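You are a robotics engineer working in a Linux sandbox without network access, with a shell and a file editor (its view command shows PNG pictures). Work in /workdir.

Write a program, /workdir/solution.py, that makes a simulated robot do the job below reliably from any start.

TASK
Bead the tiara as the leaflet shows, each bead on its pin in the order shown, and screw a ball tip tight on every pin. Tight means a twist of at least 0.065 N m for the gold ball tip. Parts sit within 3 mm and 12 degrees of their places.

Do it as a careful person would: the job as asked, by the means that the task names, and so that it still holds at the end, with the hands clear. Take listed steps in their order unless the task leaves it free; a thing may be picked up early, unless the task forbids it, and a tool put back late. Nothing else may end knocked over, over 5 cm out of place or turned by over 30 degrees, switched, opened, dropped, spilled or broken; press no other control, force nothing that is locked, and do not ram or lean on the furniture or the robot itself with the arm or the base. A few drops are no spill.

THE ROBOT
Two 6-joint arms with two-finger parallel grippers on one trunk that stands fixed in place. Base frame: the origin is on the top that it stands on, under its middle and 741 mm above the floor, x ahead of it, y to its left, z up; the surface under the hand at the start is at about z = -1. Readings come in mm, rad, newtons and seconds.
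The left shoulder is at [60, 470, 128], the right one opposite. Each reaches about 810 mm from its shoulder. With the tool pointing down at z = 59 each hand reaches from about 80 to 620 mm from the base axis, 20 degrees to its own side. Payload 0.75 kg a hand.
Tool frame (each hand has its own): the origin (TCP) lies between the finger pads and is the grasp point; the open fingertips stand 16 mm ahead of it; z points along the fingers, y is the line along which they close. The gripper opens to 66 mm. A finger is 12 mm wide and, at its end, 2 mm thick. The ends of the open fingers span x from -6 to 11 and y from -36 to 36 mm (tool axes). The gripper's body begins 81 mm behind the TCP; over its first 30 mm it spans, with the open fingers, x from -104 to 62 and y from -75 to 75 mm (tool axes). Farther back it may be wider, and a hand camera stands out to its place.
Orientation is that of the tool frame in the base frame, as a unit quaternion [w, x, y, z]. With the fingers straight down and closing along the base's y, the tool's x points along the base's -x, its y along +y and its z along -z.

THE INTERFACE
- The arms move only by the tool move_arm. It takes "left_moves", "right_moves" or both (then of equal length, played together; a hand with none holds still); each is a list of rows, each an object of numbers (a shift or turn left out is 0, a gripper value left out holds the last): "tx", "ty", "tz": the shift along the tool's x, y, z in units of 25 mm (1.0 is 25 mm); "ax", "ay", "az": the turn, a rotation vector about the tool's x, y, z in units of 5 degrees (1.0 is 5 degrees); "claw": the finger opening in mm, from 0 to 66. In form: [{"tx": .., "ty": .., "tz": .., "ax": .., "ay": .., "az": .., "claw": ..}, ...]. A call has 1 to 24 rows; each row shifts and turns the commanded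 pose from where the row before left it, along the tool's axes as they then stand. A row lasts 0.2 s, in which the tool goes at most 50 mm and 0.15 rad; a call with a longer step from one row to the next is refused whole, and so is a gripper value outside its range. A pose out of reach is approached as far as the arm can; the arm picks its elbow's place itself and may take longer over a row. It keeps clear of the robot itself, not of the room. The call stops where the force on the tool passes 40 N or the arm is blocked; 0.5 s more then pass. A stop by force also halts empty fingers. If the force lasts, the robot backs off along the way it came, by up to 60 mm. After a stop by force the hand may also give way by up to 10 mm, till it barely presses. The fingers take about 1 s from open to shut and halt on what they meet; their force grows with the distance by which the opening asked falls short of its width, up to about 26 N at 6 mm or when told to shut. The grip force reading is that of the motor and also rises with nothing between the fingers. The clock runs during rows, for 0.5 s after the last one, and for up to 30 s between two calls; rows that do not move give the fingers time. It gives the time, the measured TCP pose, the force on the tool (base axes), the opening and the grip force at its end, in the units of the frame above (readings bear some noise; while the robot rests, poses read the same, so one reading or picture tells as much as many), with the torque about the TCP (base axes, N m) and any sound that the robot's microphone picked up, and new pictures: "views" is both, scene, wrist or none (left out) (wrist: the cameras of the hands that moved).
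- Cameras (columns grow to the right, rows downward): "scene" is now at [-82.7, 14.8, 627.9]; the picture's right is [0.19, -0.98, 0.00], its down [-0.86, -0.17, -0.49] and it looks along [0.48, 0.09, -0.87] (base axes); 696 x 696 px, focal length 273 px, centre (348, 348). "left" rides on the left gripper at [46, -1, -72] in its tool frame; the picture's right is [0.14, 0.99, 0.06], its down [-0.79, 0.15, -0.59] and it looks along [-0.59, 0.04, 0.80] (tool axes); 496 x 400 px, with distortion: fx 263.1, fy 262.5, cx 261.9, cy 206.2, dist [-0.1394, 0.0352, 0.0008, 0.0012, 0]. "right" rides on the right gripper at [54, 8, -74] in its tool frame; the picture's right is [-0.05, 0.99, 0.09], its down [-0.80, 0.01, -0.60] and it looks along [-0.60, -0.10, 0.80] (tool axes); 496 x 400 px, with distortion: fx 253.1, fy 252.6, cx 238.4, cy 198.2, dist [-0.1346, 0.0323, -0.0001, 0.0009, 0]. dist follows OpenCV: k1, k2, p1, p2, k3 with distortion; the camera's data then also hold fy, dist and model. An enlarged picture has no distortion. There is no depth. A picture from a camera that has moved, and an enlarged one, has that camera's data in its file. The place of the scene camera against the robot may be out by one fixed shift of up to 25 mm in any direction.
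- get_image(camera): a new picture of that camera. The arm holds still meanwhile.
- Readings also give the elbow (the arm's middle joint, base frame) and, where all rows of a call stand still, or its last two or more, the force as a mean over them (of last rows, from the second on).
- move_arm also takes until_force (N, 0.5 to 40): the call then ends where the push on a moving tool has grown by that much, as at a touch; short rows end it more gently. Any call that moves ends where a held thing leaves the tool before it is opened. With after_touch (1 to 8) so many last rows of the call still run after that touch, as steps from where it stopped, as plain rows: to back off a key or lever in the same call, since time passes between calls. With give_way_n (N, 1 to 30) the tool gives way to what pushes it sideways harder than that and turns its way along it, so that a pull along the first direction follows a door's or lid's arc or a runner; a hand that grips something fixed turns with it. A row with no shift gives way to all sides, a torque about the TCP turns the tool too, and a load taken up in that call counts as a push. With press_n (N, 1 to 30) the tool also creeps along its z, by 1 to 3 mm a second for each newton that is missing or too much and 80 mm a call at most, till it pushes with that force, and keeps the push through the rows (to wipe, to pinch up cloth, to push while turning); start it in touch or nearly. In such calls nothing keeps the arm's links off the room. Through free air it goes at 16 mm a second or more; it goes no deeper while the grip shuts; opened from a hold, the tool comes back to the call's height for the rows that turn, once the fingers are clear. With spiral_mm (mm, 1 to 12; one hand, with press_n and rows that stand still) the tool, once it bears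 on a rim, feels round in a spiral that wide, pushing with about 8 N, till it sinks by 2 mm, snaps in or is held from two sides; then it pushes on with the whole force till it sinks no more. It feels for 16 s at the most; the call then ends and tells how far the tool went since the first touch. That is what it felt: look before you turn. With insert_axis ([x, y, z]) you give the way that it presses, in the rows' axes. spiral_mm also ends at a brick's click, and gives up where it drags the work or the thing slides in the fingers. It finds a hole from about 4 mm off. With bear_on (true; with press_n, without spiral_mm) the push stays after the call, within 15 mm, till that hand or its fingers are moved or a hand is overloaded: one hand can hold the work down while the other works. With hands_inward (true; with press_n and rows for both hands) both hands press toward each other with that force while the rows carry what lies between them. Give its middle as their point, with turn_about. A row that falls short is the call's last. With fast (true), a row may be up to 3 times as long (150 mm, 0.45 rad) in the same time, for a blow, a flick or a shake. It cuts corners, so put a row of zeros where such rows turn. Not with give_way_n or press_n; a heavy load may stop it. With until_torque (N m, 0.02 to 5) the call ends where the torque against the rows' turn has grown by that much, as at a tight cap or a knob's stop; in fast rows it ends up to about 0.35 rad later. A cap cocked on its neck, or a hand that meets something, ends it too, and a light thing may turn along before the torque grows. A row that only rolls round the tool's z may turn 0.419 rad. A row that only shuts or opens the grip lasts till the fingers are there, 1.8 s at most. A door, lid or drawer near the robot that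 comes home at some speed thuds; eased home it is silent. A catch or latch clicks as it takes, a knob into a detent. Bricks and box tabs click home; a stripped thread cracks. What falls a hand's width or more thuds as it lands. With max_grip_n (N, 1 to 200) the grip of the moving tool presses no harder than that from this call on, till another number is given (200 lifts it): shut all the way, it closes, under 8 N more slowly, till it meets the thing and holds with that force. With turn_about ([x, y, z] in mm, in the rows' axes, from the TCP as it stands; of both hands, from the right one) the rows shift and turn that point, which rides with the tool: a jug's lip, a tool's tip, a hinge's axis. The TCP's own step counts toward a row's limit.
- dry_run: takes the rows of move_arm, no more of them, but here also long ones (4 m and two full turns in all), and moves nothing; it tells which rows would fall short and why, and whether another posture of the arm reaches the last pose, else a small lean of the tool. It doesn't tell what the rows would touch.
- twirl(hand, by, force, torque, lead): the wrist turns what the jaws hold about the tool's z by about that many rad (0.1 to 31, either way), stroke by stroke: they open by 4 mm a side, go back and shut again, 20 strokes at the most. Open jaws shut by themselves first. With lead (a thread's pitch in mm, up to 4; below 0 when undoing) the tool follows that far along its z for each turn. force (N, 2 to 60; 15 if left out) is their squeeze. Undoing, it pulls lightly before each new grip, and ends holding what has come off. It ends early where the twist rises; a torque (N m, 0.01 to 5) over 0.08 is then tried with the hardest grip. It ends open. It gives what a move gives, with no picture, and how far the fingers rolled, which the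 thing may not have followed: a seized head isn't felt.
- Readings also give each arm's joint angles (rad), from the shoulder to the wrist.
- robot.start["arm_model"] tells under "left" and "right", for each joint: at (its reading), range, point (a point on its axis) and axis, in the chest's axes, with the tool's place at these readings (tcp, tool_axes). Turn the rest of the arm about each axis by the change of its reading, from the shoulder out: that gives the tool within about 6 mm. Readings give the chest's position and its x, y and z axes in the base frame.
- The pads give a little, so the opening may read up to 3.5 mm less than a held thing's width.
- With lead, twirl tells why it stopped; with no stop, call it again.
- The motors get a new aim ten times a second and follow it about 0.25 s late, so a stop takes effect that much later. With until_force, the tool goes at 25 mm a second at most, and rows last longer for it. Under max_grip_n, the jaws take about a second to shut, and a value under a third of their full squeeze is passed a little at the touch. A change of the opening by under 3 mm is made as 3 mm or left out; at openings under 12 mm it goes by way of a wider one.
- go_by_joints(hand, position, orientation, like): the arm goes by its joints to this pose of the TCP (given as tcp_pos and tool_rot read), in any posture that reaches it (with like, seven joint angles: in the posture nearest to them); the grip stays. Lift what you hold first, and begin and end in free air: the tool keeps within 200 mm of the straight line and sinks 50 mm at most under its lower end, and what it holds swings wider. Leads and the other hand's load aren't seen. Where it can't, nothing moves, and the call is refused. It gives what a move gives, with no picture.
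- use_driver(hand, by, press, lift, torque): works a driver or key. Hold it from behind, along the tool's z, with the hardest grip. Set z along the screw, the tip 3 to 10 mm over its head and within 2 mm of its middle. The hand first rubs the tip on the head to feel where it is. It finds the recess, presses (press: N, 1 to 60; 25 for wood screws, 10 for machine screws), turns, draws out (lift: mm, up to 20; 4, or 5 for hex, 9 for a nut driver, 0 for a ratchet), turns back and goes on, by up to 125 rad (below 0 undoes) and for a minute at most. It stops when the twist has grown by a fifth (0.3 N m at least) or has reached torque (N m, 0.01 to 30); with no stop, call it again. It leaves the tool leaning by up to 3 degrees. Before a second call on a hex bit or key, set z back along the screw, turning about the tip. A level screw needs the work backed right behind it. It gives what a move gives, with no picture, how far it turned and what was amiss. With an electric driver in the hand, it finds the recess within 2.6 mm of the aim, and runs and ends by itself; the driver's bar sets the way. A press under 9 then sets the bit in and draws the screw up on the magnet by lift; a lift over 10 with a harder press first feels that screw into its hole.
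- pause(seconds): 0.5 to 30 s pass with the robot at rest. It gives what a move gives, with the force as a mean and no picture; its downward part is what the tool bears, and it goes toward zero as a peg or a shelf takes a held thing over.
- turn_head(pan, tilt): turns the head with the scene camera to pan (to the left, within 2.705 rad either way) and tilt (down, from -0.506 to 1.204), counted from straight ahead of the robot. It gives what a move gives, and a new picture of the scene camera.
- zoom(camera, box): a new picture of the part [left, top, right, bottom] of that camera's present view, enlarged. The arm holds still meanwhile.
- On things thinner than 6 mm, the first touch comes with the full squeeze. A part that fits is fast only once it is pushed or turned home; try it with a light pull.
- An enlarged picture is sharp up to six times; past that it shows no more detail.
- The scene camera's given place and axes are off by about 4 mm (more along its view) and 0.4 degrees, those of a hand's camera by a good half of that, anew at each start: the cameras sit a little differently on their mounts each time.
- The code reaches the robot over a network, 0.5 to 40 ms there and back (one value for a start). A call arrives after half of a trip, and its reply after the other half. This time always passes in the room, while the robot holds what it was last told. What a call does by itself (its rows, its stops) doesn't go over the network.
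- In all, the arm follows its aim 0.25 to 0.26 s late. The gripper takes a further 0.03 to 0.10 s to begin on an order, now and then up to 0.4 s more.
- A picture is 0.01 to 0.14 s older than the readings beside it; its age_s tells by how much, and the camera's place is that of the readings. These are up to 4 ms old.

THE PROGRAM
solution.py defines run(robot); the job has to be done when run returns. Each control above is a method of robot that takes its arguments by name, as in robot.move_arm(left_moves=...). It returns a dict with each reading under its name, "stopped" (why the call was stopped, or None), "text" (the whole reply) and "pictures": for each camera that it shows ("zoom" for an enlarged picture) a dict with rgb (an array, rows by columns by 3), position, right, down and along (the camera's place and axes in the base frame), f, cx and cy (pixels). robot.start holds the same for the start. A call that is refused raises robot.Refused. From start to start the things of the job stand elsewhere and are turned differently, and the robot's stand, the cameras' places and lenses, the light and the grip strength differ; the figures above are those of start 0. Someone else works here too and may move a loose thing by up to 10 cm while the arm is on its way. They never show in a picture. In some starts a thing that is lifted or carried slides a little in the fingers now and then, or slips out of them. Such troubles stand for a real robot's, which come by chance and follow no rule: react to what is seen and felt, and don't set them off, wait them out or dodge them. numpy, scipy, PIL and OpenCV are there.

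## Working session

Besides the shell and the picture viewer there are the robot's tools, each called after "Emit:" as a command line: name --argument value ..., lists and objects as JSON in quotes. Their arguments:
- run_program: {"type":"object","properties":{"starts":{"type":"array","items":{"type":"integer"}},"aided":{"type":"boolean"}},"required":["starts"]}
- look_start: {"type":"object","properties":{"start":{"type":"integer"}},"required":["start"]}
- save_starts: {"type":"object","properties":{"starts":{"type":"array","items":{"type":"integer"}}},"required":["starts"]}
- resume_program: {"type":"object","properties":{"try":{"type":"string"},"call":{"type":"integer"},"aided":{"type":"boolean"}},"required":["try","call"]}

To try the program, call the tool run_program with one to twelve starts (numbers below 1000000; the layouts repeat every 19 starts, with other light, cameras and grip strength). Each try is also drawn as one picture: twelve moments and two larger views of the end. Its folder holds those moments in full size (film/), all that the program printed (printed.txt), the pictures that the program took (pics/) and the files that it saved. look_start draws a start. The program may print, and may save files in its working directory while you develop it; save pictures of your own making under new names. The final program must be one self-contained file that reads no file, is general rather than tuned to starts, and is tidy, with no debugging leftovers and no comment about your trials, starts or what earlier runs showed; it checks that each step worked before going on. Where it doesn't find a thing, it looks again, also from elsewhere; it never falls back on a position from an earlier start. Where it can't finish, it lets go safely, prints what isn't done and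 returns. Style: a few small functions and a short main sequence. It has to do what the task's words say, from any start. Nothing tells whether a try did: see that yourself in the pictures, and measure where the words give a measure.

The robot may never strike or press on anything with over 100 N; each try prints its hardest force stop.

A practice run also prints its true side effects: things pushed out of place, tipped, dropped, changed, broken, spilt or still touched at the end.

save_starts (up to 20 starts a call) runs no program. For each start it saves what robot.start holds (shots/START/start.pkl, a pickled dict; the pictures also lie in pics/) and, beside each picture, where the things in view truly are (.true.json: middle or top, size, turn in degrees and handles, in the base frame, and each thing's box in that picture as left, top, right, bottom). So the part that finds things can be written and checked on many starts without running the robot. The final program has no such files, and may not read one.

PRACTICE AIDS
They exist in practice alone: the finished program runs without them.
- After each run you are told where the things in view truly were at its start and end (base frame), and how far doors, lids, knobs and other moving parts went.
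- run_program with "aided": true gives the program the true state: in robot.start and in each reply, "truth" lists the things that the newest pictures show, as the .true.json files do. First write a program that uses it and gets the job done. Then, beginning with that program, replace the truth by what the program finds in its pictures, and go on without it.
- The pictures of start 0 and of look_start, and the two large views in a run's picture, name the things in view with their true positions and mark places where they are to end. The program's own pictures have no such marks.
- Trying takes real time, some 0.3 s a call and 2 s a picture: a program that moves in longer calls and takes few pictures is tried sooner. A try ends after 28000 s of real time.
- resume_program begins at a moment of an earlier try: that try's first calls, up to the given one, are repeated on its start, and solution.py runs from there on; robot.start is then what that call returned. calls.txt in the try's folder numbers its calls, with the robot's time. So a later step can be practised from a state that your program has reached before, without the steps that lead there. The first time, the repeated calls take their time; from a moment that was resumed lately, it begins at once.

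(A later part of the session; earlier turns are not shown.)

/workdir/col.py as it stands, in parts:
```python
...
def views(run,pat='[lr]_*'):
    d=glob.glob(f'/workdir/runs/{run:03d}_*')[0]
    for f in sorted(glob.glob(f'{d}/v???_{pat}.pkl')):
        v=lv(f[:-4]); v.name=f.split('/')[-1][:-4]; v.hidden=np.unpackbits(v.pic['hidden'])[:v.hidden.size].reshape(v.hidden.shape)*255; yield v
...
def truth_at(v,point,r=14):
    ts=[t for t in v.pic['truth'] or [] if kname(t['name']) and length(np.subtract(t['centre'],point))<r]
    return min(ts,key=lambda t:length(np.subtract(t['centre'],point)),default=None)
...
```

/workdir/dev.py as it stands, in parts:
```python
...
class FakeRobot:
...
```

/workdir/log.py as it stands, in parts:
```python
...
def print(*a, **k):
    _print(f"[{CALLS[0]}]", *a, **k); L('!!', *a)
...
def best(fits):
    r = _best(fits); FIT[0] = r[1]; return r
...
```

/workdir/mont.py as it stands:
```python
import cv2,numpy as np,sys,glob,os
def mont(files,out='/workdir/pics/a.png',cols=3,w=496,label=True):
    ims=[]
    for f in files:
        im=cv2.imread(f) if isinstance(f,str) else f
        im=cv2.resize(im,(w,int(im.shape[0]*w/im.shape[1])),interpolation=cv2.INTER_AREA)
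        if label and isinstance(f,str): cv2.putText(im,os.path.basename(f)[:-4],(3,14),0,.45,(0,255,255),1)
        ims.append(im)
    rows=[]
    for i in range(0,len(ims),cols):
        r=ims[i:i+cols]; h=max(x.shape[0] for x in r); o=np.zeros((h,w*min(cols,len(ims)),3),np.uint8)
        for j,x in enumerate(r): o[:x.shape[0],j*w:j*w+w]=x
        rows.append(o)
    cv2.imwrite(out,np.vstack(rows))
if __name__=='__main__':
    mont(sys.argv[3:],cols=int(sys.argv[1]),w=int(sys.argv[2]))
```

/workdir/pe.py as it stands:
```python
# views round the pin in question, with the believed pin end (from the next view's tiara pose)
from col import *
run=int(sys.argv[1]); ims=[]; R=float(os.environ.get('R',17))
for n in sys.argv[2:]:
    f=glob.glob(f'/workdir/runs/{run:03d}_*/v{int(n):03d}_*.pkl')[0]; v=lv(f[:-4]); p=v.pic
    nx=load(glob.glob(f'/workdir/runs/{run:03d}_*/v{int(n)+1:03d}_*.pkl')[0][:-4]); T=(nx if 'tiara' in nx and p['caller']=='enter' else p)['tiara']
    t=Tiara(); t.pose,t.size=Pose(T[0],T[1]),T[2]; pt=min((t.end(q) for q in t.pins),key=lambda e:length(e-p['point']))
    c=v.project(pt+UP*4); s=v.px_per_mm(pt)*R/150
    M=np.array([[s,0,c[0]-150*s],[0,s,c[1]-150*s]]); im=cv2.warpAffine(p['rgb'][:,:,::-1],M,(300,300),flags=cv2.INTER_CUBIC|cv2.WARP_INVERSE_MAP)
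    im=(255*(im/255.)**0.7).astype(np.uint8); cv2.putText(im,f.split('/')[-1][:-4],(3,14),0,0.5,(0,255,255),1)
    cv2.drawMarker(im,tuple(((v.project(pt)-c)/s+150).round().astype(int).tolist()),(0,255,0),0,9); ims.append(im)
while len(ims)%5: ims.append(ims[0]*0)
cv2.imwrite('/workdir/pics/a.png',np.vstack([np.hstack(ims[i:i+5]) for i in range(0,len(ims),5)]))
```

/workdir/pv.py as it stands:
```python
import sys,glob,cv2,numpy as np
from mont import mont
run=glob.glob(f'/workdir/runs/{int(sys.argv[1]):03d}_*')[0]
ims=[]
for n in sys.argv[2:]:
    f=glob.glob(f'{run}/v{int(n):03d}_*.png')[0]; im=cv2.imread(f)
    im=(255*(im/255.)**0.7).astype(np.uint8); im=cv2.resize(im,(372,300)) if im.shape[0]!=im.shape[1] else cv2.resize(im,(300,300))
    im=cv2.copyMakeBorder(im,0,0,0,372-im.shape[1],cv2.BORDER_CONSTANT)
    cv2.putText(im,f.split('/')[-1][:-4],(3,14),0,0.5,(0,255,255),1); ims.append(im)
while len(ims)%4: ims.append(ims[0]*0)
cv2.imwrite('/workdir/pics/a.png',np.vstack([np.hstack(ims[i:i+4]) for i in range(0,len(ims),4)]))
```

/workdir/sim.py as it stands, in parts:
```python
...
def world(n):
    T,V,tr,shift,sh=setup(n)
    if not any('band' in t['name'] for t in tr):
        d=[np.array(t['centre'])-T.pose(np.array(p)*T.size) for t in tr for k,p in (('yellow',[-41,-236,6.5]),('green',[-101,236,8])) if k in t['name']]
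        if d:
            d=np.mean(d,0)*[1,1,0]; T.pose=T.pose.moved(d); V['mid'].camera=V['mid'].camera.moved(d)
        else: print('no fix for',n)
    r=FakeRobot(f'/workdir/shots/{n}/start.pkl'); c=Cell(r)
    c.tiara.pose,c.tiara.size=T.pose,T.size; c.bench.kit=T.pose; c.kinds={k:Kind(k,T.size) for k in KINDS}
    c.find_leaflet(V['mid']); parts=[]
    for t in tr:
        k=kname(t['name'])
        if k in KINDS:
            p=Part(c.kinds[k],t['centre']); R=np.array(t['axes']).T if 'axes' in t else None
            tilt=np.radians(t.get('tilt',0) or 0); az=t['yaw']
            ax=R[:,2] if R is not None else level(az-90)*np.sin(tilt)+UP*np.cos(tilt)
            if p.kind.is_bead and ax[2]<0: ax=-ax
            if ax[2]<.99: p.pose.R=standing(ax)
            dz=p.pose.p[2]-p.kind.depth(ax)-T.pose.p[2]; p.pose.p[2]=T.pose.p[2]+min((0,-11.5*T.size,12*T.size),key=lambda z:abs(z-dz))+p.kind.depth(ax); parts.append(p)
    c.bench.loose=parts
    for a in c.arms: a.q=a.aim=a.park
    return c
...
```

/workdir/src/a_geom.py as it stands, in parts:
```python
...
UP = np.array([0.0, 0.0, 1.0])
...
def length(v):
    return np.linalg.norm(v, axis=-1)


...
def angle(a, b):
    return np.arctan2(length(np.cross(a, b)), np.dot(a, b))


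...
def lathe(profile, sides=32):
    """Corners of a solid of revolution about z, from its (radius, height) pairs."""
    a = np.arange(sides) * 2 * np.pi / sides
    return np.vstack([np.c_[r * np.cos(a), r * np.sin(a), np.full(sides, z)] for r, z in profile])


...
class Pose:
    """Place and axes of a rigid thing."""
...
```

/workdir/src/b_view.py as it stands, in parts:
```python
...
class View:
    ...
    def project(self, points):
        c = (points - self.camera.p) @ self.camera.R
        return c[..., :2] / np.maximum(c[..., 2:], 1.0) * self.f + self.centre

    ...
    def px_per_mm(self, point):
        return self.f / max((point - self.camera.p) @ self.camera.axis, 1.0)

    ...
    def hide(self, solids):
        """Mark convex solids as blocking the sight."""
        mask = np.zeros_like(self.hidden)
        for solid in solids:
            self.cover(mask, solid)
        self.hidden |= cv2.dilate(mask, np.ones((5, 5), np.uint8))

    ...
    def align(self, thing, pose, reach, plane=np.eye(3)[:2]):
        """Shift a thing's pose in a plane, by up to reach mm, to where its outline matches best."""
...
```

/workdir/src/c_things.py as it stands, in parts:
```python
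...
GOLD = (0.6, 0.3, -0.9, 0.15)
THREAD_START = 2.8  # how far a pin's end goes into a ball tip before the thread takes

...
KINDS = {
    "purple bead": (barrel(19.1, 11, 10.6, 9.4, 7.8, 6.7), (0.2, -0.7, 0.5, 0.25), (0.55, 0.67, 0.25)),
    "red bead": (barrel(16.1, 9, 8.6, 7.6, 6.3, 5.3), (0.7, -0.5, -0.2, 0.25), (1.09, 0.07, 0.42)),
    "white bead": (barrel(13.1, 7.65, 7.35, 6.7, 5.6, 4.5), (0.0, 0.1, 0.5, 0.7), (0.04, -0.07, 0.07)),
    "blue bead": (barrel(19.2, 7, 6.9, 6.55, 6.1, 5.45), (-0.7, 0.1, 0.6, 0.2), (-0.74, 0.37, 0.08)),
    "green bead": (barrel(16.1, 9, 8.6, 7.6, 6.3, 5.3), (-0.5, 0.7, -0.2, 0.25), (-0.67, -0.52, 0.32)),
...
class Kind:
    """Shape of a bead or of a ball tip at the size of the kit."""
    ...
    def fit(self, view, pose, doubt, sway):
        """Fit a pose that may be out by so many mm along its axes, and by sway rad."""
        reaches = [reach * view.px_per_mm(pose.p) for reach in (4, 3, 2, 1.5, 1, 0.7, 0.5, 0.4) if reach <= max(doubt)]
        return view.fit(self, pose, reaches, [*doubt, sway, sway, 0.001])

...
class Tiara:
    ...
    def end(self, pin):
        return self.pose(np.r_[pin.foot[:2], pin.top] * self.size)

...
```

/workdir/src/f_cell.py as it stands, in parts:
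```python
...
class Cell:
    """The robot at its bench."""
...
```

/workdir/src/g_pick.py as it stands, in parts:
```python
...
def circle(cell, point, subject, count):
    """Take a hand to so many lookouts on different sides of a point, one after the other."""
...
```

View /workdir/pics/a.png

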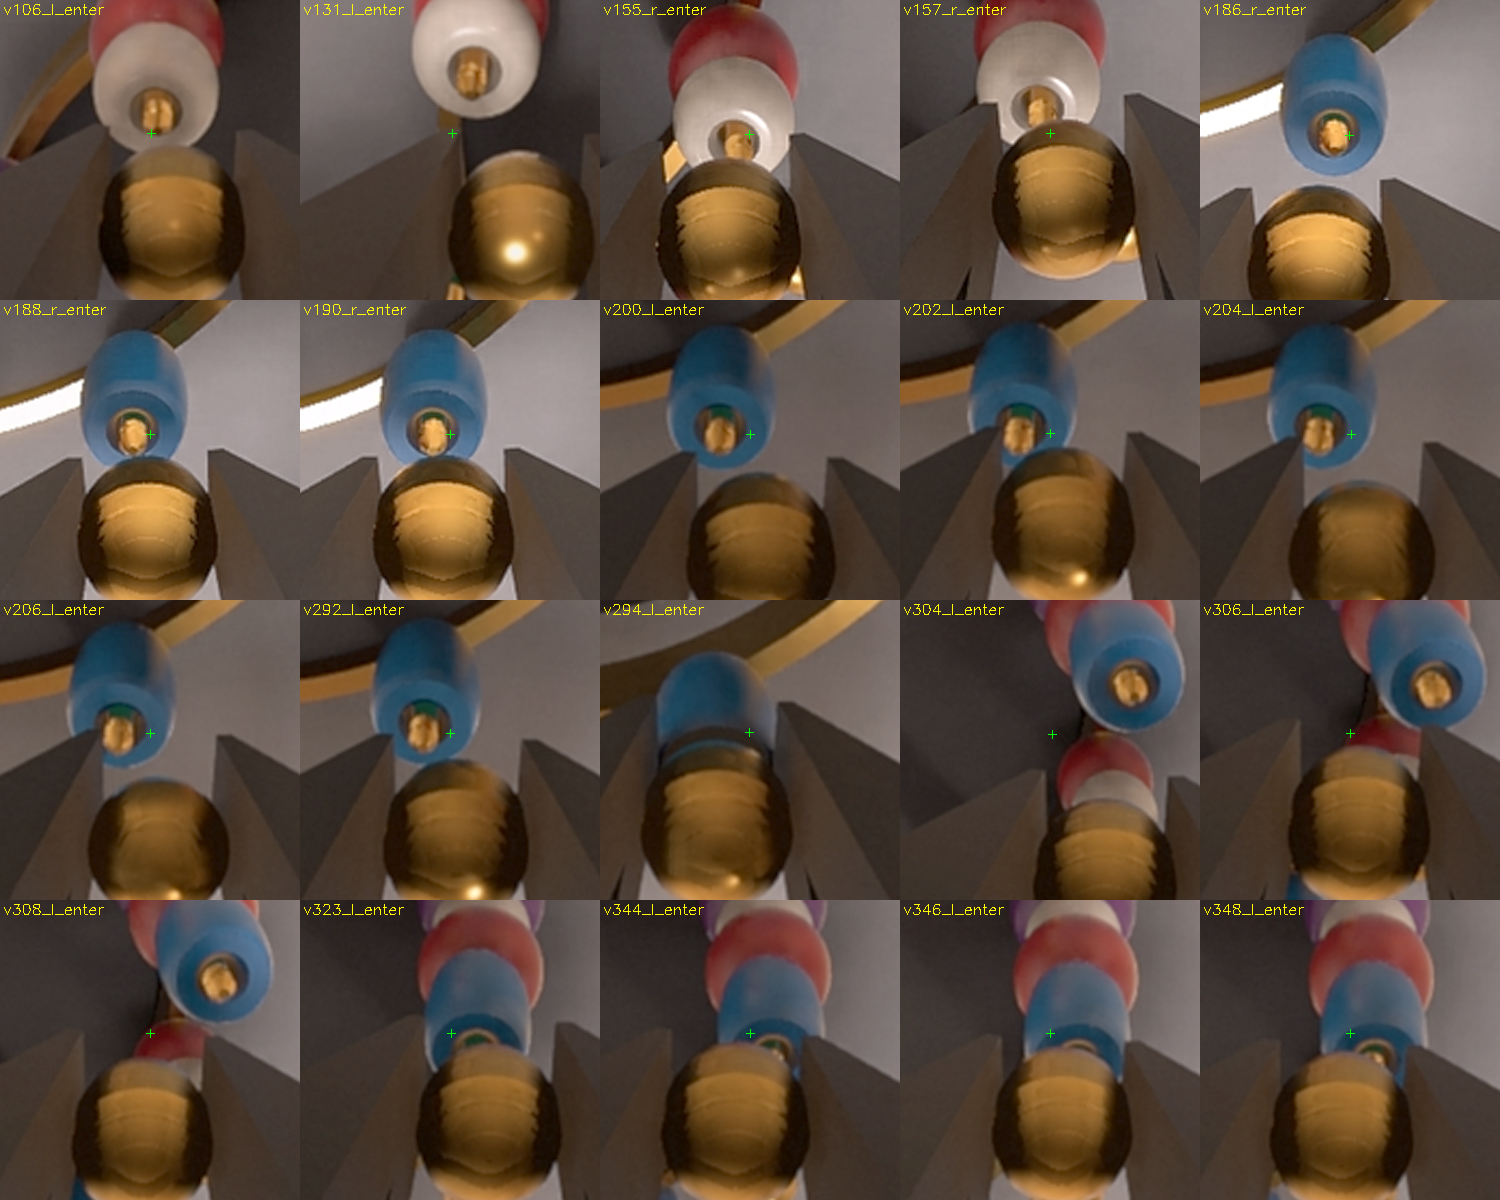

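```bash
cd /workdir && for r in 023 024; do grep -B2 "  start " runs/${r}_*/log.txt | grep -v "^--" | grep -v stroke | sed -E 's/array//g; s/ +/ /g; s/\[ /[/g; s/ \]/]/g; s/\.0\b//g; s/ [0-9]+s\]/]/' | cut -c1-140; done | head -120
```

```text
[374 v107] held 0.83 [0.7 0.1 9.8] moved [-0. 0.1 0.2] lean 0 az 165 true[2.1 -1.5 0.7] tilt 0 yaw -40
[377 v107] start True off [-0.2 0. 0.5]
[504 v132] held 0.74 [0.9 0.1 9.2] moved [0.3 0.1 0.4] lean 0 az 98 true[2. -1.4 0.3] tilt 0 yaw -142
[507 v132] start True off [-0.6 -1.5 -1.2]
[576 v155] enter 0 misses [0.4 -0.2 2.6] [0.6 0.6 2.8] [0.4 0.1 5.2] F [-2, -6.1, 7]
[577 v156] held 0.72 [0.5 -0.2 9.1] moved [-0.1 -0. 0.2] lean 1 az -114 true[1.9 -1.4 1.9] tilt 2 yaw -157
[577 v156] start False off [0.4 0.3 2.2]
[585 v158] held 0.77 [0.5 -0.4 10.3] moved [-0.1 -0.1 1.1] lean 0 az -175 true[2.5 -2.2 2.3] tilt 0 yaw -144
[588 v158] start True off [0.1 0.4 -1.2]
[745 v186] enter 0 misses [-0.2 0.2 -0.6] [1.1 -0.1 -0.8] [1.3 1.8 6.9] F [4.6, 6.7, 2.9]
[746 v187] held 0.73 [1.7 -0.2 10.6] moved [-0.3 -0.2 0.4] lean 1 az -114 true[2.4 -1.5 0.4] tilt 1 yaw -36
[746 v187] start False off [1. 1.8 3.7]
[753 v188] enter 0 misses [-0.4 0.2 -2.6] [-0.6 -0.1 -1.] [0.1 1.1 5.9] F [3.9, 7.9, 2.1]
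[754 v189] held 0.75 [1.4 -0.2 11.] moved [-0.2 -0. 0.2] lean 0 az -113 true[2.1 -0.9 1.2] tilt 1 yaw -36
[754 v189] start False off [0. 1.1 2.9]
[762 v191] held 0.53 [1.1 -0.3 10.7] moved [-0.3 -0. -0.4] lean 1 az -123 true[1.2 -2.2 2.6] tilt 1 yaw -20
[765 v191] start True off [-1.9 0.5 -0.5]
[821 v200] enter 0 misses [0.3 0.2 -0.3] [-0.4 -0.2 0.3] [-0.7 -3.2 2.4] F [0.8, -2, 3.5]
[822 v201] held 0.79 [1.1 0.2 8.7] moved [-0.2 -0. 0.1] lean 1 az 102 true[2.2 -1.8 0.6] tilt 2 yaw 103
[822 v201] start False off [-0.7 -3.1 -0.5]
[829 v202] enter 0 misses [-0. 0.1 1.6] [0.2 -0.3 0.5] [0.7 -3.2 3.5] F [0.2, -1.9, 6.8]
[830 v203] held 0.55 [1. 0.1 6.6] moved [-0. -0.1 -2.2] lean 1 az 129 true[1.9 -1.1 0.2] tilt 19 yaw 114
[830 v203] start False off [0.8 -3.3 2.9]
[837 v204] enter 1.3 misses [1.1 0.1 0.] [0.5 -0.5 -0.] [1.3 -2.6 5.6] F [-2.3, 0.7, 13.4]
[838 v205] held 0.53 [0.7 0.1 6.4] moved [-0.4 0. -0.3] lean 1 az 131 true[1.6 -1.4 1.] tilt 24 yaw 115
[838 v205] start False off [1.3 -0.9 3.1]
[845 v206] enter -1.3 misses [1.6 -0.6 0.2] [-0.4 -0.2 -0.4] [-0.9 -1.8 4.5] F [-0.7, -0.8, 6.7]
[846 v207] held 0.54 [0.5 0.1 6.6] moved [-0.2 0. 0.] lean 0 az 98 true[2.7 -1.5 0.4] tilt 24 yaw 115
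[846 v207] start False off [-1. -3. 1.7]
[901 v225] enter 0 misses [0. -0.2 -0.3] [0.5 -0.6 0.5] [0.1 -2.7 5.4] F [-0.8, -0.5, 10.9]
[902 v226] held 0.49 [1.5 0.1 8.6] moved [-0.3 -0.1 -0.3] lean 1 az 123 true[2.2 -1.9 0.2] tilt 15 yaw 85
[902 v226] start False off [0.2 -2.5 2.9]
[909 v227] enter 0 misses [0.3 0.4 0.3] [-0.6 0.5 -0.2] [-0.3 -2.2 4.4] F [-2.3, 1.6, 11.2]
[910 v228] held 0.57 [1.6 0.1 7.6] moved [0. 0. -1.1] lean 1 az 122 true[2.6 -1.1 0.5] tilt 33 yaw 84
[910 v228] start False off [-0.3 -2.3 2.6]
[917 v229] enter 1.3 misses [0.4 0.6 0.5] [1.1 1.3 -0.4] [2.5 -1.1 4.2] F [-0.6, 2.1, 14.5]
[918 v230] held 0.56 [1.7 0.1 3.7] moved [0.1 -0. -4.] lean 1 az 114 true[2.1 -0.1 -1.3] tilt 42 yaw 62
[918 v230] start False off [2.5 0. 5.4]
[925 v231] enter -1.3 misses [0. -0.3 0.8] [-0.4 0.4 0.2] [-0.2 -0.9 6.3] F [-3, 2.5, 13.9]
[926 v232] held 0.57 [1.8 0.2 3.4] moved [0.1 0.1 -0.3] lean 0 az 135 true[1.9 -0.3 -0.6] tilt 50 yaw 61
[926 v232] start False off [-0.3 -2.3 3.7]
[981 v250] enter 0 misses [0.8 -1.4 1.] [0.8 0. -0.3] [0.5 -2.1 5.3] F [0, 0, 10]
[982 v251] held 0.50 [-0.2 0.1 8.6] moved [-0.4 0.1 -0.2] lean 1 az 124 true[2.1 -1.8 1.4] tilt 11 yaw -128
[982 v251] start False off [0.5 -1.8 2.7]
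[989 v252] enter 0 misses [-0.4 0.6 -0.] [0.6 -0. 0.3] [0.4 -1.1 4.4] F [-1.4, -0.1, 9.7]
[990 v253] held 0.42 [-0.4 0.1 7.8] moved [-0.4 0. -0.7] lean 0 az 114 true[2.3 -1.1 1.8] tilt 14 yaw -109
[990 v253] start False off [0.4 -0.8 2.3]
[997 v254] enter 1.3 misses [-0.1 0.4 -0.] [-0.8 0. -1.1] [0.2 -2.4 5.2] F [-2.7, 0.8, 11.8]
[998 v255] held 0.56 [-0.5 0.1 5.8] moved [0. -0. -1.] lean 1 az 109 true[2.2 -1.7 0.7] tilt 21 yaw -112
[998 v255] start False off [0.2 -1.2 3.4]
[1005 v256] enter -1.3 misses [0.4 -0.7 -0.3] [-0.8 -0.8 0.8] [-0.1 -2.6 4.4] F [-2, -0.8, 9.9]
[1006 v257] held 0.56 [-0.8 0.1 5.8] moved [-0.3 0. -0.] lean 1 az 111 true[2.3 -2. 0.5] tilt 26 yaw -113
[1006 v257] start False off [-0.1 -3.7 1.6]
[1043 v271] enter 0 misses [-0.1 -0. 0.6] [-0.4 -0.9 -0.2] [-0.5 -3.3 4.6] F [-0.9, -0.8, 10.8]
[1044 v272] held 0.53 [0.3 0.1 7.6] moved [-0. -0.1 -1.1] lean 1 az 108 true[2.6 -1.3 0.3] tilt 18 yaw -113
[1044 v272] start False off [-0.3 -3.4 2.8]
[1051 v273] enter 0 misses [1. 0.2 0.4] [0.3 0.2 0.4] [0.4 -1.3 4.8] F [-1.1, 1, 10.6]
[1052 v274] held 0.60 [0.4 0.1 7.1] moved [0. -0. -1.9] lean 1 az 118 true[1.9 -1.5 0.2] tilt 23 yaw -113
[1052 v274] start False off [0.4 -1.4 3.9]
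[1059 v275] enter 1.3 misses [-0.2 -0.5 0.3] [0.3 0.2 -0.4] [-0.3 -2.6 4.9] F [-1.7, 1.9, 12]
[1060 v276] held 0.55 [0.5 0.1 5.1] moved [0.1 -0. -2.] lean 0 az 105 true[2.5 -0.4 0.] tilt 39 yaw -116
[1060 v276] start False off [-0.3 -1.5 4.1]
[1067 v277] enter -1.3 misses [-0.3 -2.6 0.8] [1.4 -0.2 0.2] [1.6 -2.2 4.3] F [-0.3, 0.2, 12.5]
[1068 v278] held 0.53 [0.5 0.1 5.1] moved [0.1 0. -0.1] lean 1 az 126 true[2.5 -1.1 0.5] tilt 39 yaw -116
[1068 v278] start False off [1.6 -3.6 1.6]
[1105 v292] enter 0 misses [0.4 0.1 -1.4] [1.1 -0. 0.1] [1.6 -0.2 2.1] F [0.3, -0.6, 0.3]
[1106 v293] held 0.71 [0.3 -0.2 5.3] moved [0. -0.4 -4.3] lean 0 az 124 true[2.4 -1.5 0.6] tilt 1 yaw 161
[1106 v293] start False off [2. -0.2 3.6]
[1114 v295] held 0.58 [0. 0.2 5.2] moved [-0.5 0.2 -0.3] lean 0 az -121 true[2.1 -2.3 1.4] tilt 6 yaw 158
[1117 v295] start True off [-0.5 0.5 0.7]
[1167 v304] enter 0 misses [0.2 0.5 -0.1] [0.2 0.3 -0.1] [0.6 -0.2 0.5] F [-0.4, -0.4, 2.2]
[1168 v305] held 0.65 [0.3 0.1 8.4] moved [-0.2 0. 0.1] lean 0 az 125 true[1.9 -2.5 0.3] tilt 1 yaw 97
[1168 v305] start False off [0.7 -0.1 -2.4]
[1175 v306] enter 0 misses [-0.5 -0.3 -0.2] [-0.2 -0.2 1.3] [1. 0.3 0.] F [1.5, -0.9, 7.3]
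[1176 v307] held 0.70 [0.2 0. 8.7] moved [-0.1 0.1 0.2] lean 0 az 121 true[2.3 -2.5 0.9] tilt 1 yaw 97
[1176 v307] start False off [1. 0.4 -3.]
[1184 v309] held 0.71 [0.1 0.1 8.8] moved [-0.1 0.2 0.2] lean 0 az 136 true[2.4 -2.1 0.7] tilt 1 yaw 98
[1187 v309] start True off [1.2 -0.2 -1.8]
[1220 v324] held 0.67 [0.2 0.1 8.9] moved [-0.2 -0.1 0.4] lean 0 az 135 true[2.8 -1.7 -0.1] tilt 1 yaw -100
[1223 v324] start True off [0.7 -0.4 -2.]
[1275 v344] enter 0 misses [-0.4 0.1 -1.2] [0.1 0.1 -1.8] [-0.4 -0.5 0.7] F [0.4, -1.9, 3.6]
[1276 v345] held 0.78 [1.5 0.1 9.5] moved [-0.1 -0. 0.3] lean 0 az 77 true[2.8 -2. 0.2] tilt 0 yaw 68
[1276 v345] start False off [-0.4 -0.4 -2.3]
[1283 v346] enter 0 misses [-0.3 1. -0.5] [-0.5 -0.2 0.8] [1. -1. 0.9] F [0.4, -1.6, 2.1]
[1284 v347] held 0.74 [1.4 0.1 9.7] moved [-0.1 -0.1 -0.1] lean 0 az -107 true[2.9 -2.3 0.8] tilt 0 yaw 67
[1284 v347] start False off [1. -0.9 -1.9]
[1291 v348] enter 1.3 misses [0.2 0.7 -0.2] [-0. 0.6 -1.2] [-0. -1.5 0.5] F [0.2, -1.1, 2.6]
[1292 v349] held 0.73 [1.3 0.1 9.8] moved [-0.1 0. 0.1] lean 0 az 58 true[2.1 -2. 1.3] tilt 0 yaw 67
[1292 v349] start False off [0.3 -0.2 -2.4]
[1299 v350] enter -1.3 misses [0.5 -0.7 -0.] [0.1 0.2 -0.1] [0.7 -0.3 0.5] F [0.6, -0.1, 2.7]
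[1300 v351] held 0.77 [1.3 0.2 9.9] moved [-0.1 0. 0.1] lean 0 az 108 true[2.6 -1.8 1.3] tilt 0 yaw 67
[1300 v351] start False off [0.4 -1.5 -2.4]
[1360 v383] enter 0 misses [-0.1 -0.5 -0.6] [1. 0.2 -0.9] [0.8 -0.5 0.1] F [0.4, -0.9, 2.6]
[1361 v384] held 0.73 [-0.5 0.2 10.3] moved [-0.1 0. 0.1] lean 0 az 49 true[2. -1.8 0.8] tilt 0 yaw 83
[1361 v384] start False off [0.8 -0.4 -2.9]
[1369 v386] held 0.75 [-0.6 0.2 10.5] moved [-0.1 -0. 0.2] lean 0 az 125 true[2.8 -2.1 0.9] tilt 1 yaw 82
[1372 v386] start True off [-0.6 -0.1 -2.]grep: runs/023_*/log.txt: No such file or directory
```

```bash
cd /workdir && cat > t1.py <<'E'
from col import *
for v in views(24):
    n=int(v.name[1:4])
    if n in (106,107,108,109,110,131,132,133,155,156,157,158,159,190,191,192,292,293,294,295,296,297,298,299,300,301,302,303,304,308,309,323):
        p=v.pic; b=[t for t in p['truth'] if 'band' in t['name']]; t=truth_at(v,p['point'],25)
        ts=[t for t in p['truth'] if 'tip' in t['name'] and length(np.subtract(t['centre'],p['point']))<25]
        print(v.name,[(t['centre'],t.get('tilt'),t['yaw']) for t in b+ts], Pose(*p['tool']).p)
E
python3 t1.py; python3 pv.py 24 107 132 158 191 156 187 189 201 292 293 294 295
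```

```text
v106_l_enter [([301.0, 100.0, 45.0], 0, -82.0), ([258.0, 134.0, 75.0], 0, -40.0)] [256.16 134.27  84.72]
v107_l_start_thread [([300.0, 100.0, 45.0], 0, -81.0), ([257.0, 130.0, 57.0], 0, -40.0)] [255.08 130.84  66.15]
v108_l_sight_top [([301.0, 100.0, 45.0], 0, -81.0), ([257.0, 130.0, 57.0], 0, -114.0)] [255.48 132.13  61.65]
v109_l_sight_top [([300.0, 100.0, 45.0], 0, -81.0), ([257.0, 130.0, 57.0], 0, 172.0)] [255.27 129.09  63.78]
v110_l_sight_top [([301.0, 100.0, 45.0], 0, -82.0), ([258.0, 131.0, 57.0], 0, 98.0)] [254.2  131.19  63.75]
v131_l_enter [([300.0, 101.0, 45.0], 0, -86.0), ([271.0, 65.0, 75.0], 0, -142.0)] [268.92  65.82  82.68]
v132_l_start_thread [([300.0, 102.0, 45.0], 0, -87.0), ([267.0, 56.0, 55.0], 0, -142.0)] [265.66  56.93  63.89]
v133_l_sight_top [([300.0, 101.0, 45.0], 0, -85.0)] [267.52  58.92  60.89]
v155_r_enter [([300.0, 101.0, 45.0], 0, -85.0), ([269.0, 59.0, 76.0], 0, -158.0)] [266.1   60.83  83.87]
v156_r_start_thread [([299.0, 101.0, 45.0], 0, -85.0), ([267.0, 58.0, 60.0], 2, -157.0)] [264.51  59.4   67.24]
v157_r_enter [([300.0, 101.0, 45.0], 0, -85.0), ([266.0, 57.0, 73.0], 2, -157.0)] [263.29  58.55  80.64]
v158_r_start_thread [([299.0, 100.0, 45.0], 0, -84.0), ([264.0, 60.0, 57.0], 0, -144.0)] [260.79  62.17  64.97]
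v159_r_sight_top [([299.0, 100.0, 45.0], 0, -84.0), ([264.0, 60.0, 57.0], 0, 142.0)] [261.49  59.32  55.5 ]
v190_r_enter [([300.0, 100.0, 45.0], 0, -82.0), ([302.0, 39.0, 64.0], 1, -36.0)] [298.56  39.26  74.35]
v191_r_start_thread [([300.0, 99.0, 46.0], 1, -83.0), ([299.0, 38.0, 48.0], 1, -20.0)] [297.21  39.19  56.08]
v192_r_sight_top [([301.0, 99.0, 45.0], 0, -83.0), ([299.0, 38.0, 47.0], 0, -169.0)] [296.71  36.77  46.17]
v292_l_enter [([301.0, 101.0, 45.0], 0, -85.0), ([283.0, 158.0, 66.0], 0, -111.0)] [281.18 159.71  75.23]
v293_l_start_thread [([302.0, 100.0, 47.0], 1, -83.0), ([286.0, 159.0, 50.0], 1, 161.0)] [283.39 160.85  54.71]
v294_l_enter [([298.0, 101.0, 61.0], 3, -85.0), ([284.0, 160.0, 66.0], 3, 159.0)] [282.23 162.92  70.62]
v295_l_start_thread [([296.0, 105.0, 52.0], 6, -83.0), ([280.0, 164.0, 48.0], 6, 158.0)] [278.06 166.4   51.78]
v296_l_sight_top [([292.0, 104.0, 52.0], 7, -85.0), ([278.0, 163.0, 48.0], 7, 9.0)] [277.33 166.03  48.44]
v297_l_sight_top [([292.0, 105.0, 52.0], 8, -88.0), ([280.0, 165.0, 48.0], 8, 112.0)] [274.65 167.01  54.07]
v298_l_sight_top [([295.0, 104.0, 51.0], 7, -88.0), ([284.0, 164.0, 47.0], 7, -157.0)] [280.56 167.21  54.14]
v299_l_sight_top [([293.0, 104.0, 52.0], 7, -88.0), ([282.0, 164.0, 48.0], 7, -68.0)] [280.31 166.88  54.17]
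v300_l_sight_top [([292.0, 103.0, 52.0], 8, -86.0), ([279.0, 163.0, 48.0], 8, 105.0)] [280.39 165.92  54.12]
v301_l_watch [([294.0, 99.0, 51.0], 7, -82.0), ([232.0, 20.0, 9.0], 0, 53.0)] [219.66  23.79  76.7 ]
v302_l_watch [([294.0, 99.0, 51.0], 7, -82.0), ([232.0, 20.0, 9.0], 0, 53.0)] [233.33  33.84  74.55]
v303_l_watch [([294.0, 99.0, 51.0], 7, -82.0), ([232.0, 20.0, 9.0], 0, 53.0)] [230.3   21.9   39.46]
v304_l_enter [([294.0, 99.0, 51.0], 7, -82.0), ([245.0, 98.0, 113.0], 0, 97.0)] [242.64 100.19 120.76]
v308_l_enter [([295.0, 98.0, 51.0], 7, -82.0), ([251.0, 93.0, 109.0], 1, 98.0)] [248.62  95.53 116.9 ]
v309_l_start_thread [([295.0, 101.0, 50.0], 6, -82.0), ([251.0, 92.0, 92.0], 1, 98.0)] [248.75  94.18 100.07]
v323_l_enter [([300.0, 102.0, 45.0], 0, -86.0), ([247.0, 92.0, 111.0], 0, -100.0)] [244.08  93.36 119.94]
```

View /workdir/pics/a.png

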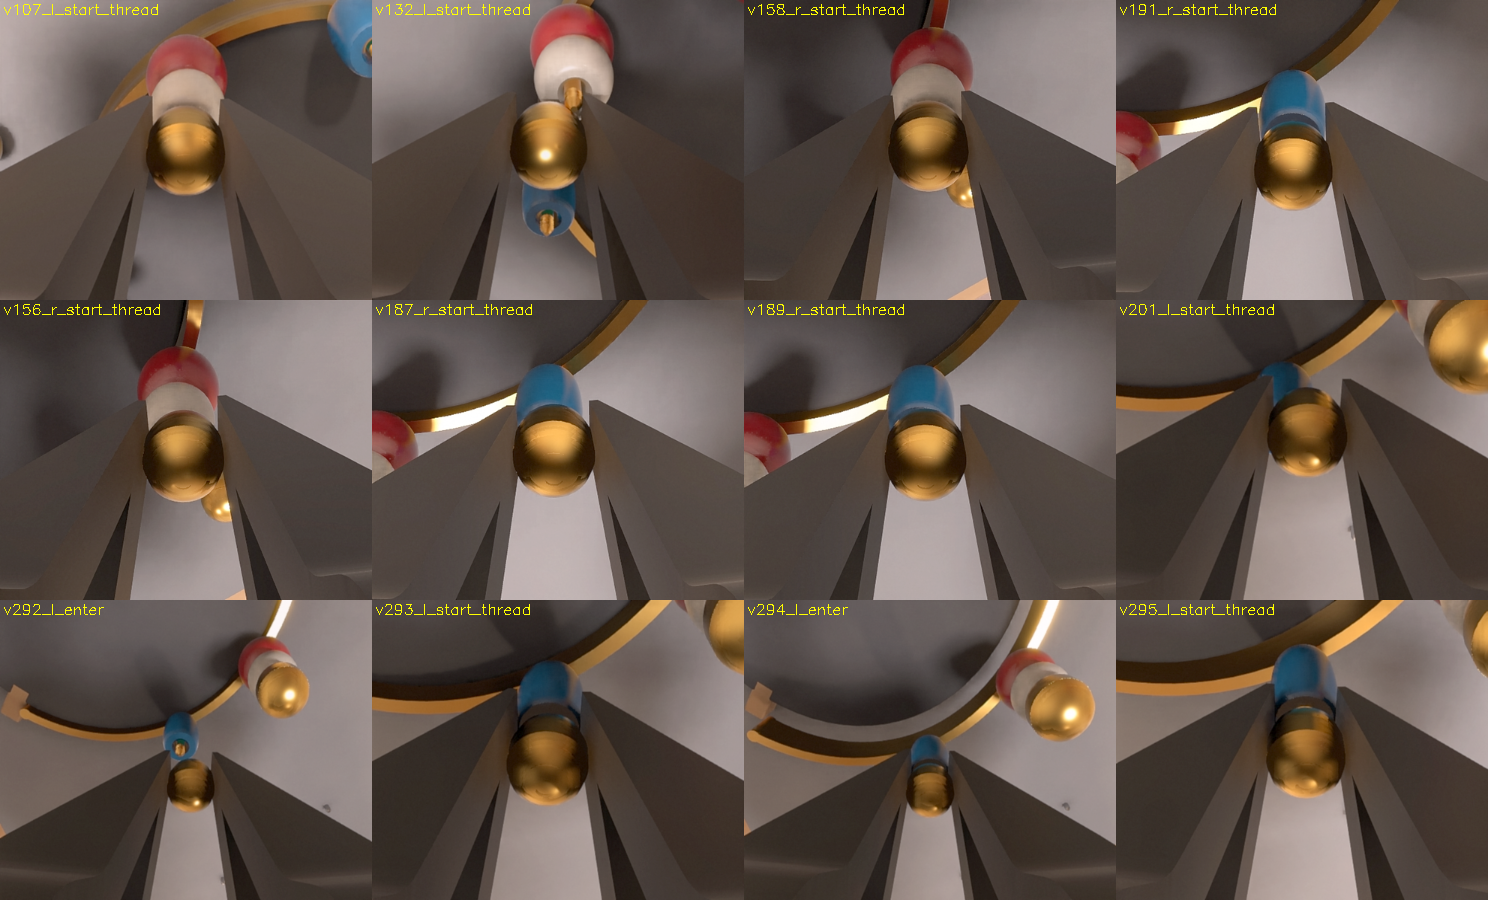

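```bash
cd /workdir && R=9 python3 pe.py 24 29 47 52 57 75 80 85 90 95 101 106 186 188 200 292
```

```text
(no output)
```

View /workdir/pics/a.png

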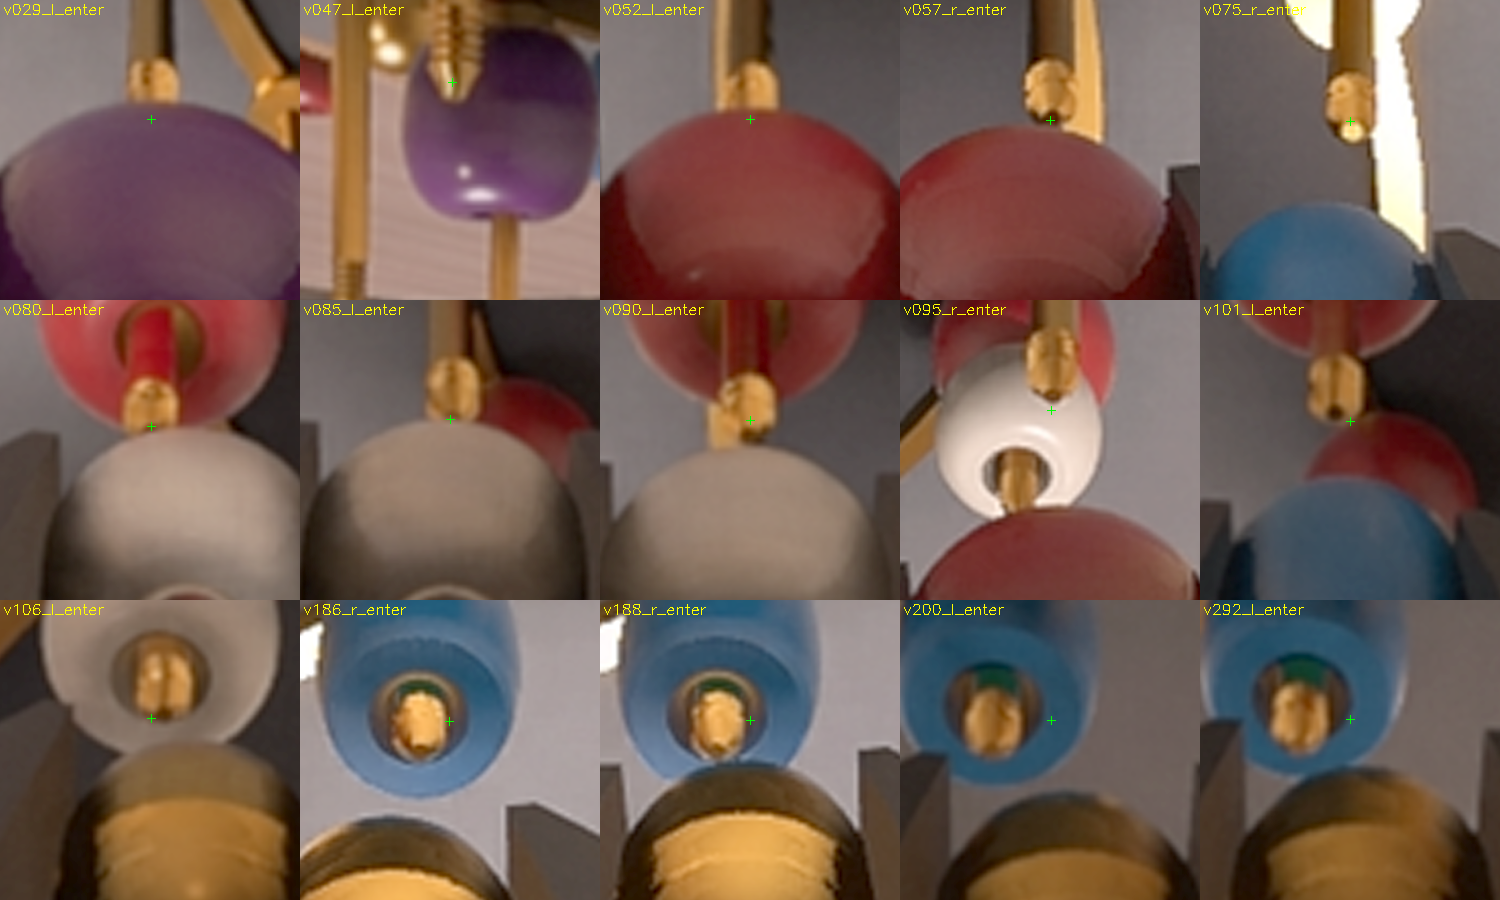

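```bash
cd /workdir && cat > t1.py <<'E'
from col import *
ims=[]
for run in (23,24):
  for v in views(run,'[lr]_enter'):
    p=v.pic; pt=p['point']-UP*9; a=np.degrees(angle(v.camera.p-pt,UP))
    if a>45:
        c=v.project(pt); s=v.px_per_mm(pt)/30
        M=np.array([[s,0,c[0]-150*s],[0,s,c[1]-300*s]]); im=cv2.warpAffine(p['rgb'][:,:,::-1],M,(300,600),flags=cv2.INTER_CUBIC|cv2.WARP_INVERSE_MAP)
        for y in range(0,600,30): cv2.line(im,(0,y),(12,y),(0,255,0))
        cv2.putText(im,f"{run} {v.name} {a:.0f} {p['tiara'][2]:.2f}",(3,14),0,0.5,(0,255,255),1); ims.append(im)
cv2.imwrite('pics/a.png',np.hstack(ims[:5]))
E
python3 t1.py
```

```text
(no output)
```

View /workdir/pics/a.png

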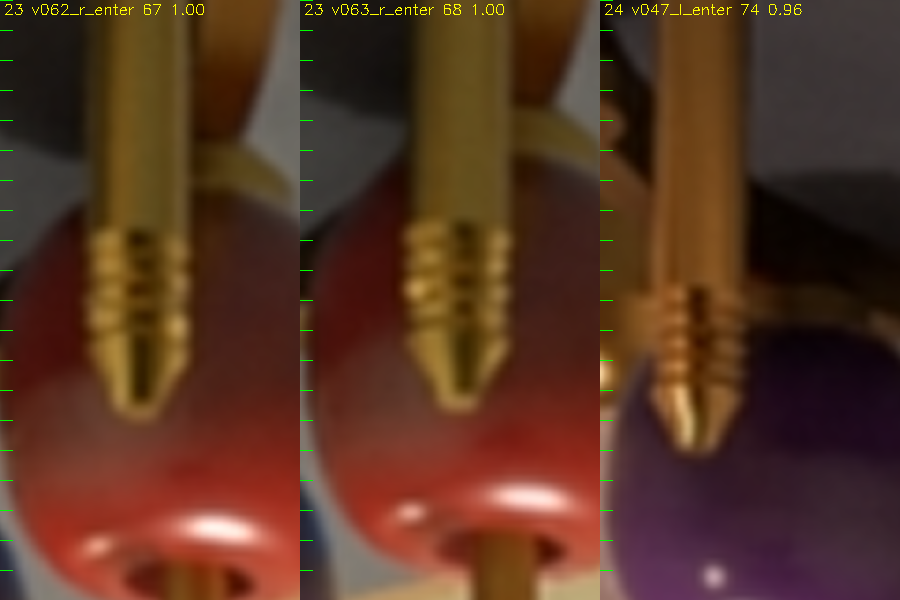

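```bash
cd /workdir && cp -r src old/src5 && cat > t1.py <<'E'
from col import *
class Thread:
    """The threaded end of a pin; its pose is that of the pin's end."""
    def __init__(self, size):
        self.solid = lathe([(1.65, -5.4), (1.65, -2.1), (0.8, -0.4)], 20) * size
    def outline(self, view, pose):
        return view.outline([pose(self.solid)], (0.7, 0.4, -0.6, 0.0))
ims=[]
for run in (23,24):
  d=glob.glob(f'/workdir/runs/{run:03d}_*')[0]; c=Cell(FakeRobot(d+'/start.pkl'))
  for v in views(run,'[lr]_enter'):
    p=v.pic
    if p['held'][0]!='ball tip': continue
    T=p['tiara']; c.tiara.pose=c.bench.kit=Pose(T[0],T[1]); c.tiara.size=T[2]; K={n:Kind(n,T[2]) for n in KINDS}
    for pin,s in zip(c.tiara.pins,T[3]): pin.stack=[K[n] for n in s]
    pin=min(c.tiara.pins,key=lambda q:length((c.tiara.end(q)-p['point'])[:2]))
    v.hide([(Pose(*p['tool'])*Pose(*p['held'][1:]))(K['ball tip'].solid*1.05)])
    t0=time.time()
    kind,seat=pin.stack[-1],c.tiara.seat(pin,len(pin.stack)-1)
    pose,share=best(kind.fit(v,start,[3,3,0.1],0.01) for start in (Pose(seat),v.align(kind,Pose(seat),12)))
    th=Thread(T[2]); start=Pose(c.tiara.end(pin)+(pose.p-seat)*[1,1,0]); sc=v.px_per_mm(seat)
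    e,sh=v.fit(th,v.align(th,start,3),sc*np.array([.7,.5,.4]),[1,1,.01,.001,.001,.001])
    n=len(th.outline(v,e)[0])
    pt=e.p; cc=v.project(pt); s=v.px_per_mm(pt)*9/94
    M=np.array([[s,0,cc[0]-94*s],[0,s,cc[1]-120*s]]); im=cv2.warpAffine(p['rgb'][:,:,::-1],M,(188,188),flags=cv2.INTER_CUBIC|cv2.WARP_INVERSE_MAP)
    im=(255*(im/255.)**0.7).astype(np.uint8); cv2.putText(im,f"{v.name[:4]} {share:.2f} {sh:.2f} {n}",(3,14),0,0.45,(0,255,255),1)
    for thing,ps,col in((kind,pose,(255,255,0)),(th,e,(0,255,0))):
      for u in v.project(thing.outline(v,ps)[0]): cv2.circle(im,tuple(((u-cc)/s+[94,120]).round().astype(int).tolist()),1,col,-1)
    ims.append(im)
while len(ims)%8: ims.append(ims[0]*0)
cv2.imwrite('/workdir/pics/a.png',np.vstack([np.hstack(ims[i:i+8]) for i in range(0,len(ims),8)]))
E
python3 t1.py
```

```text
(no output)
```

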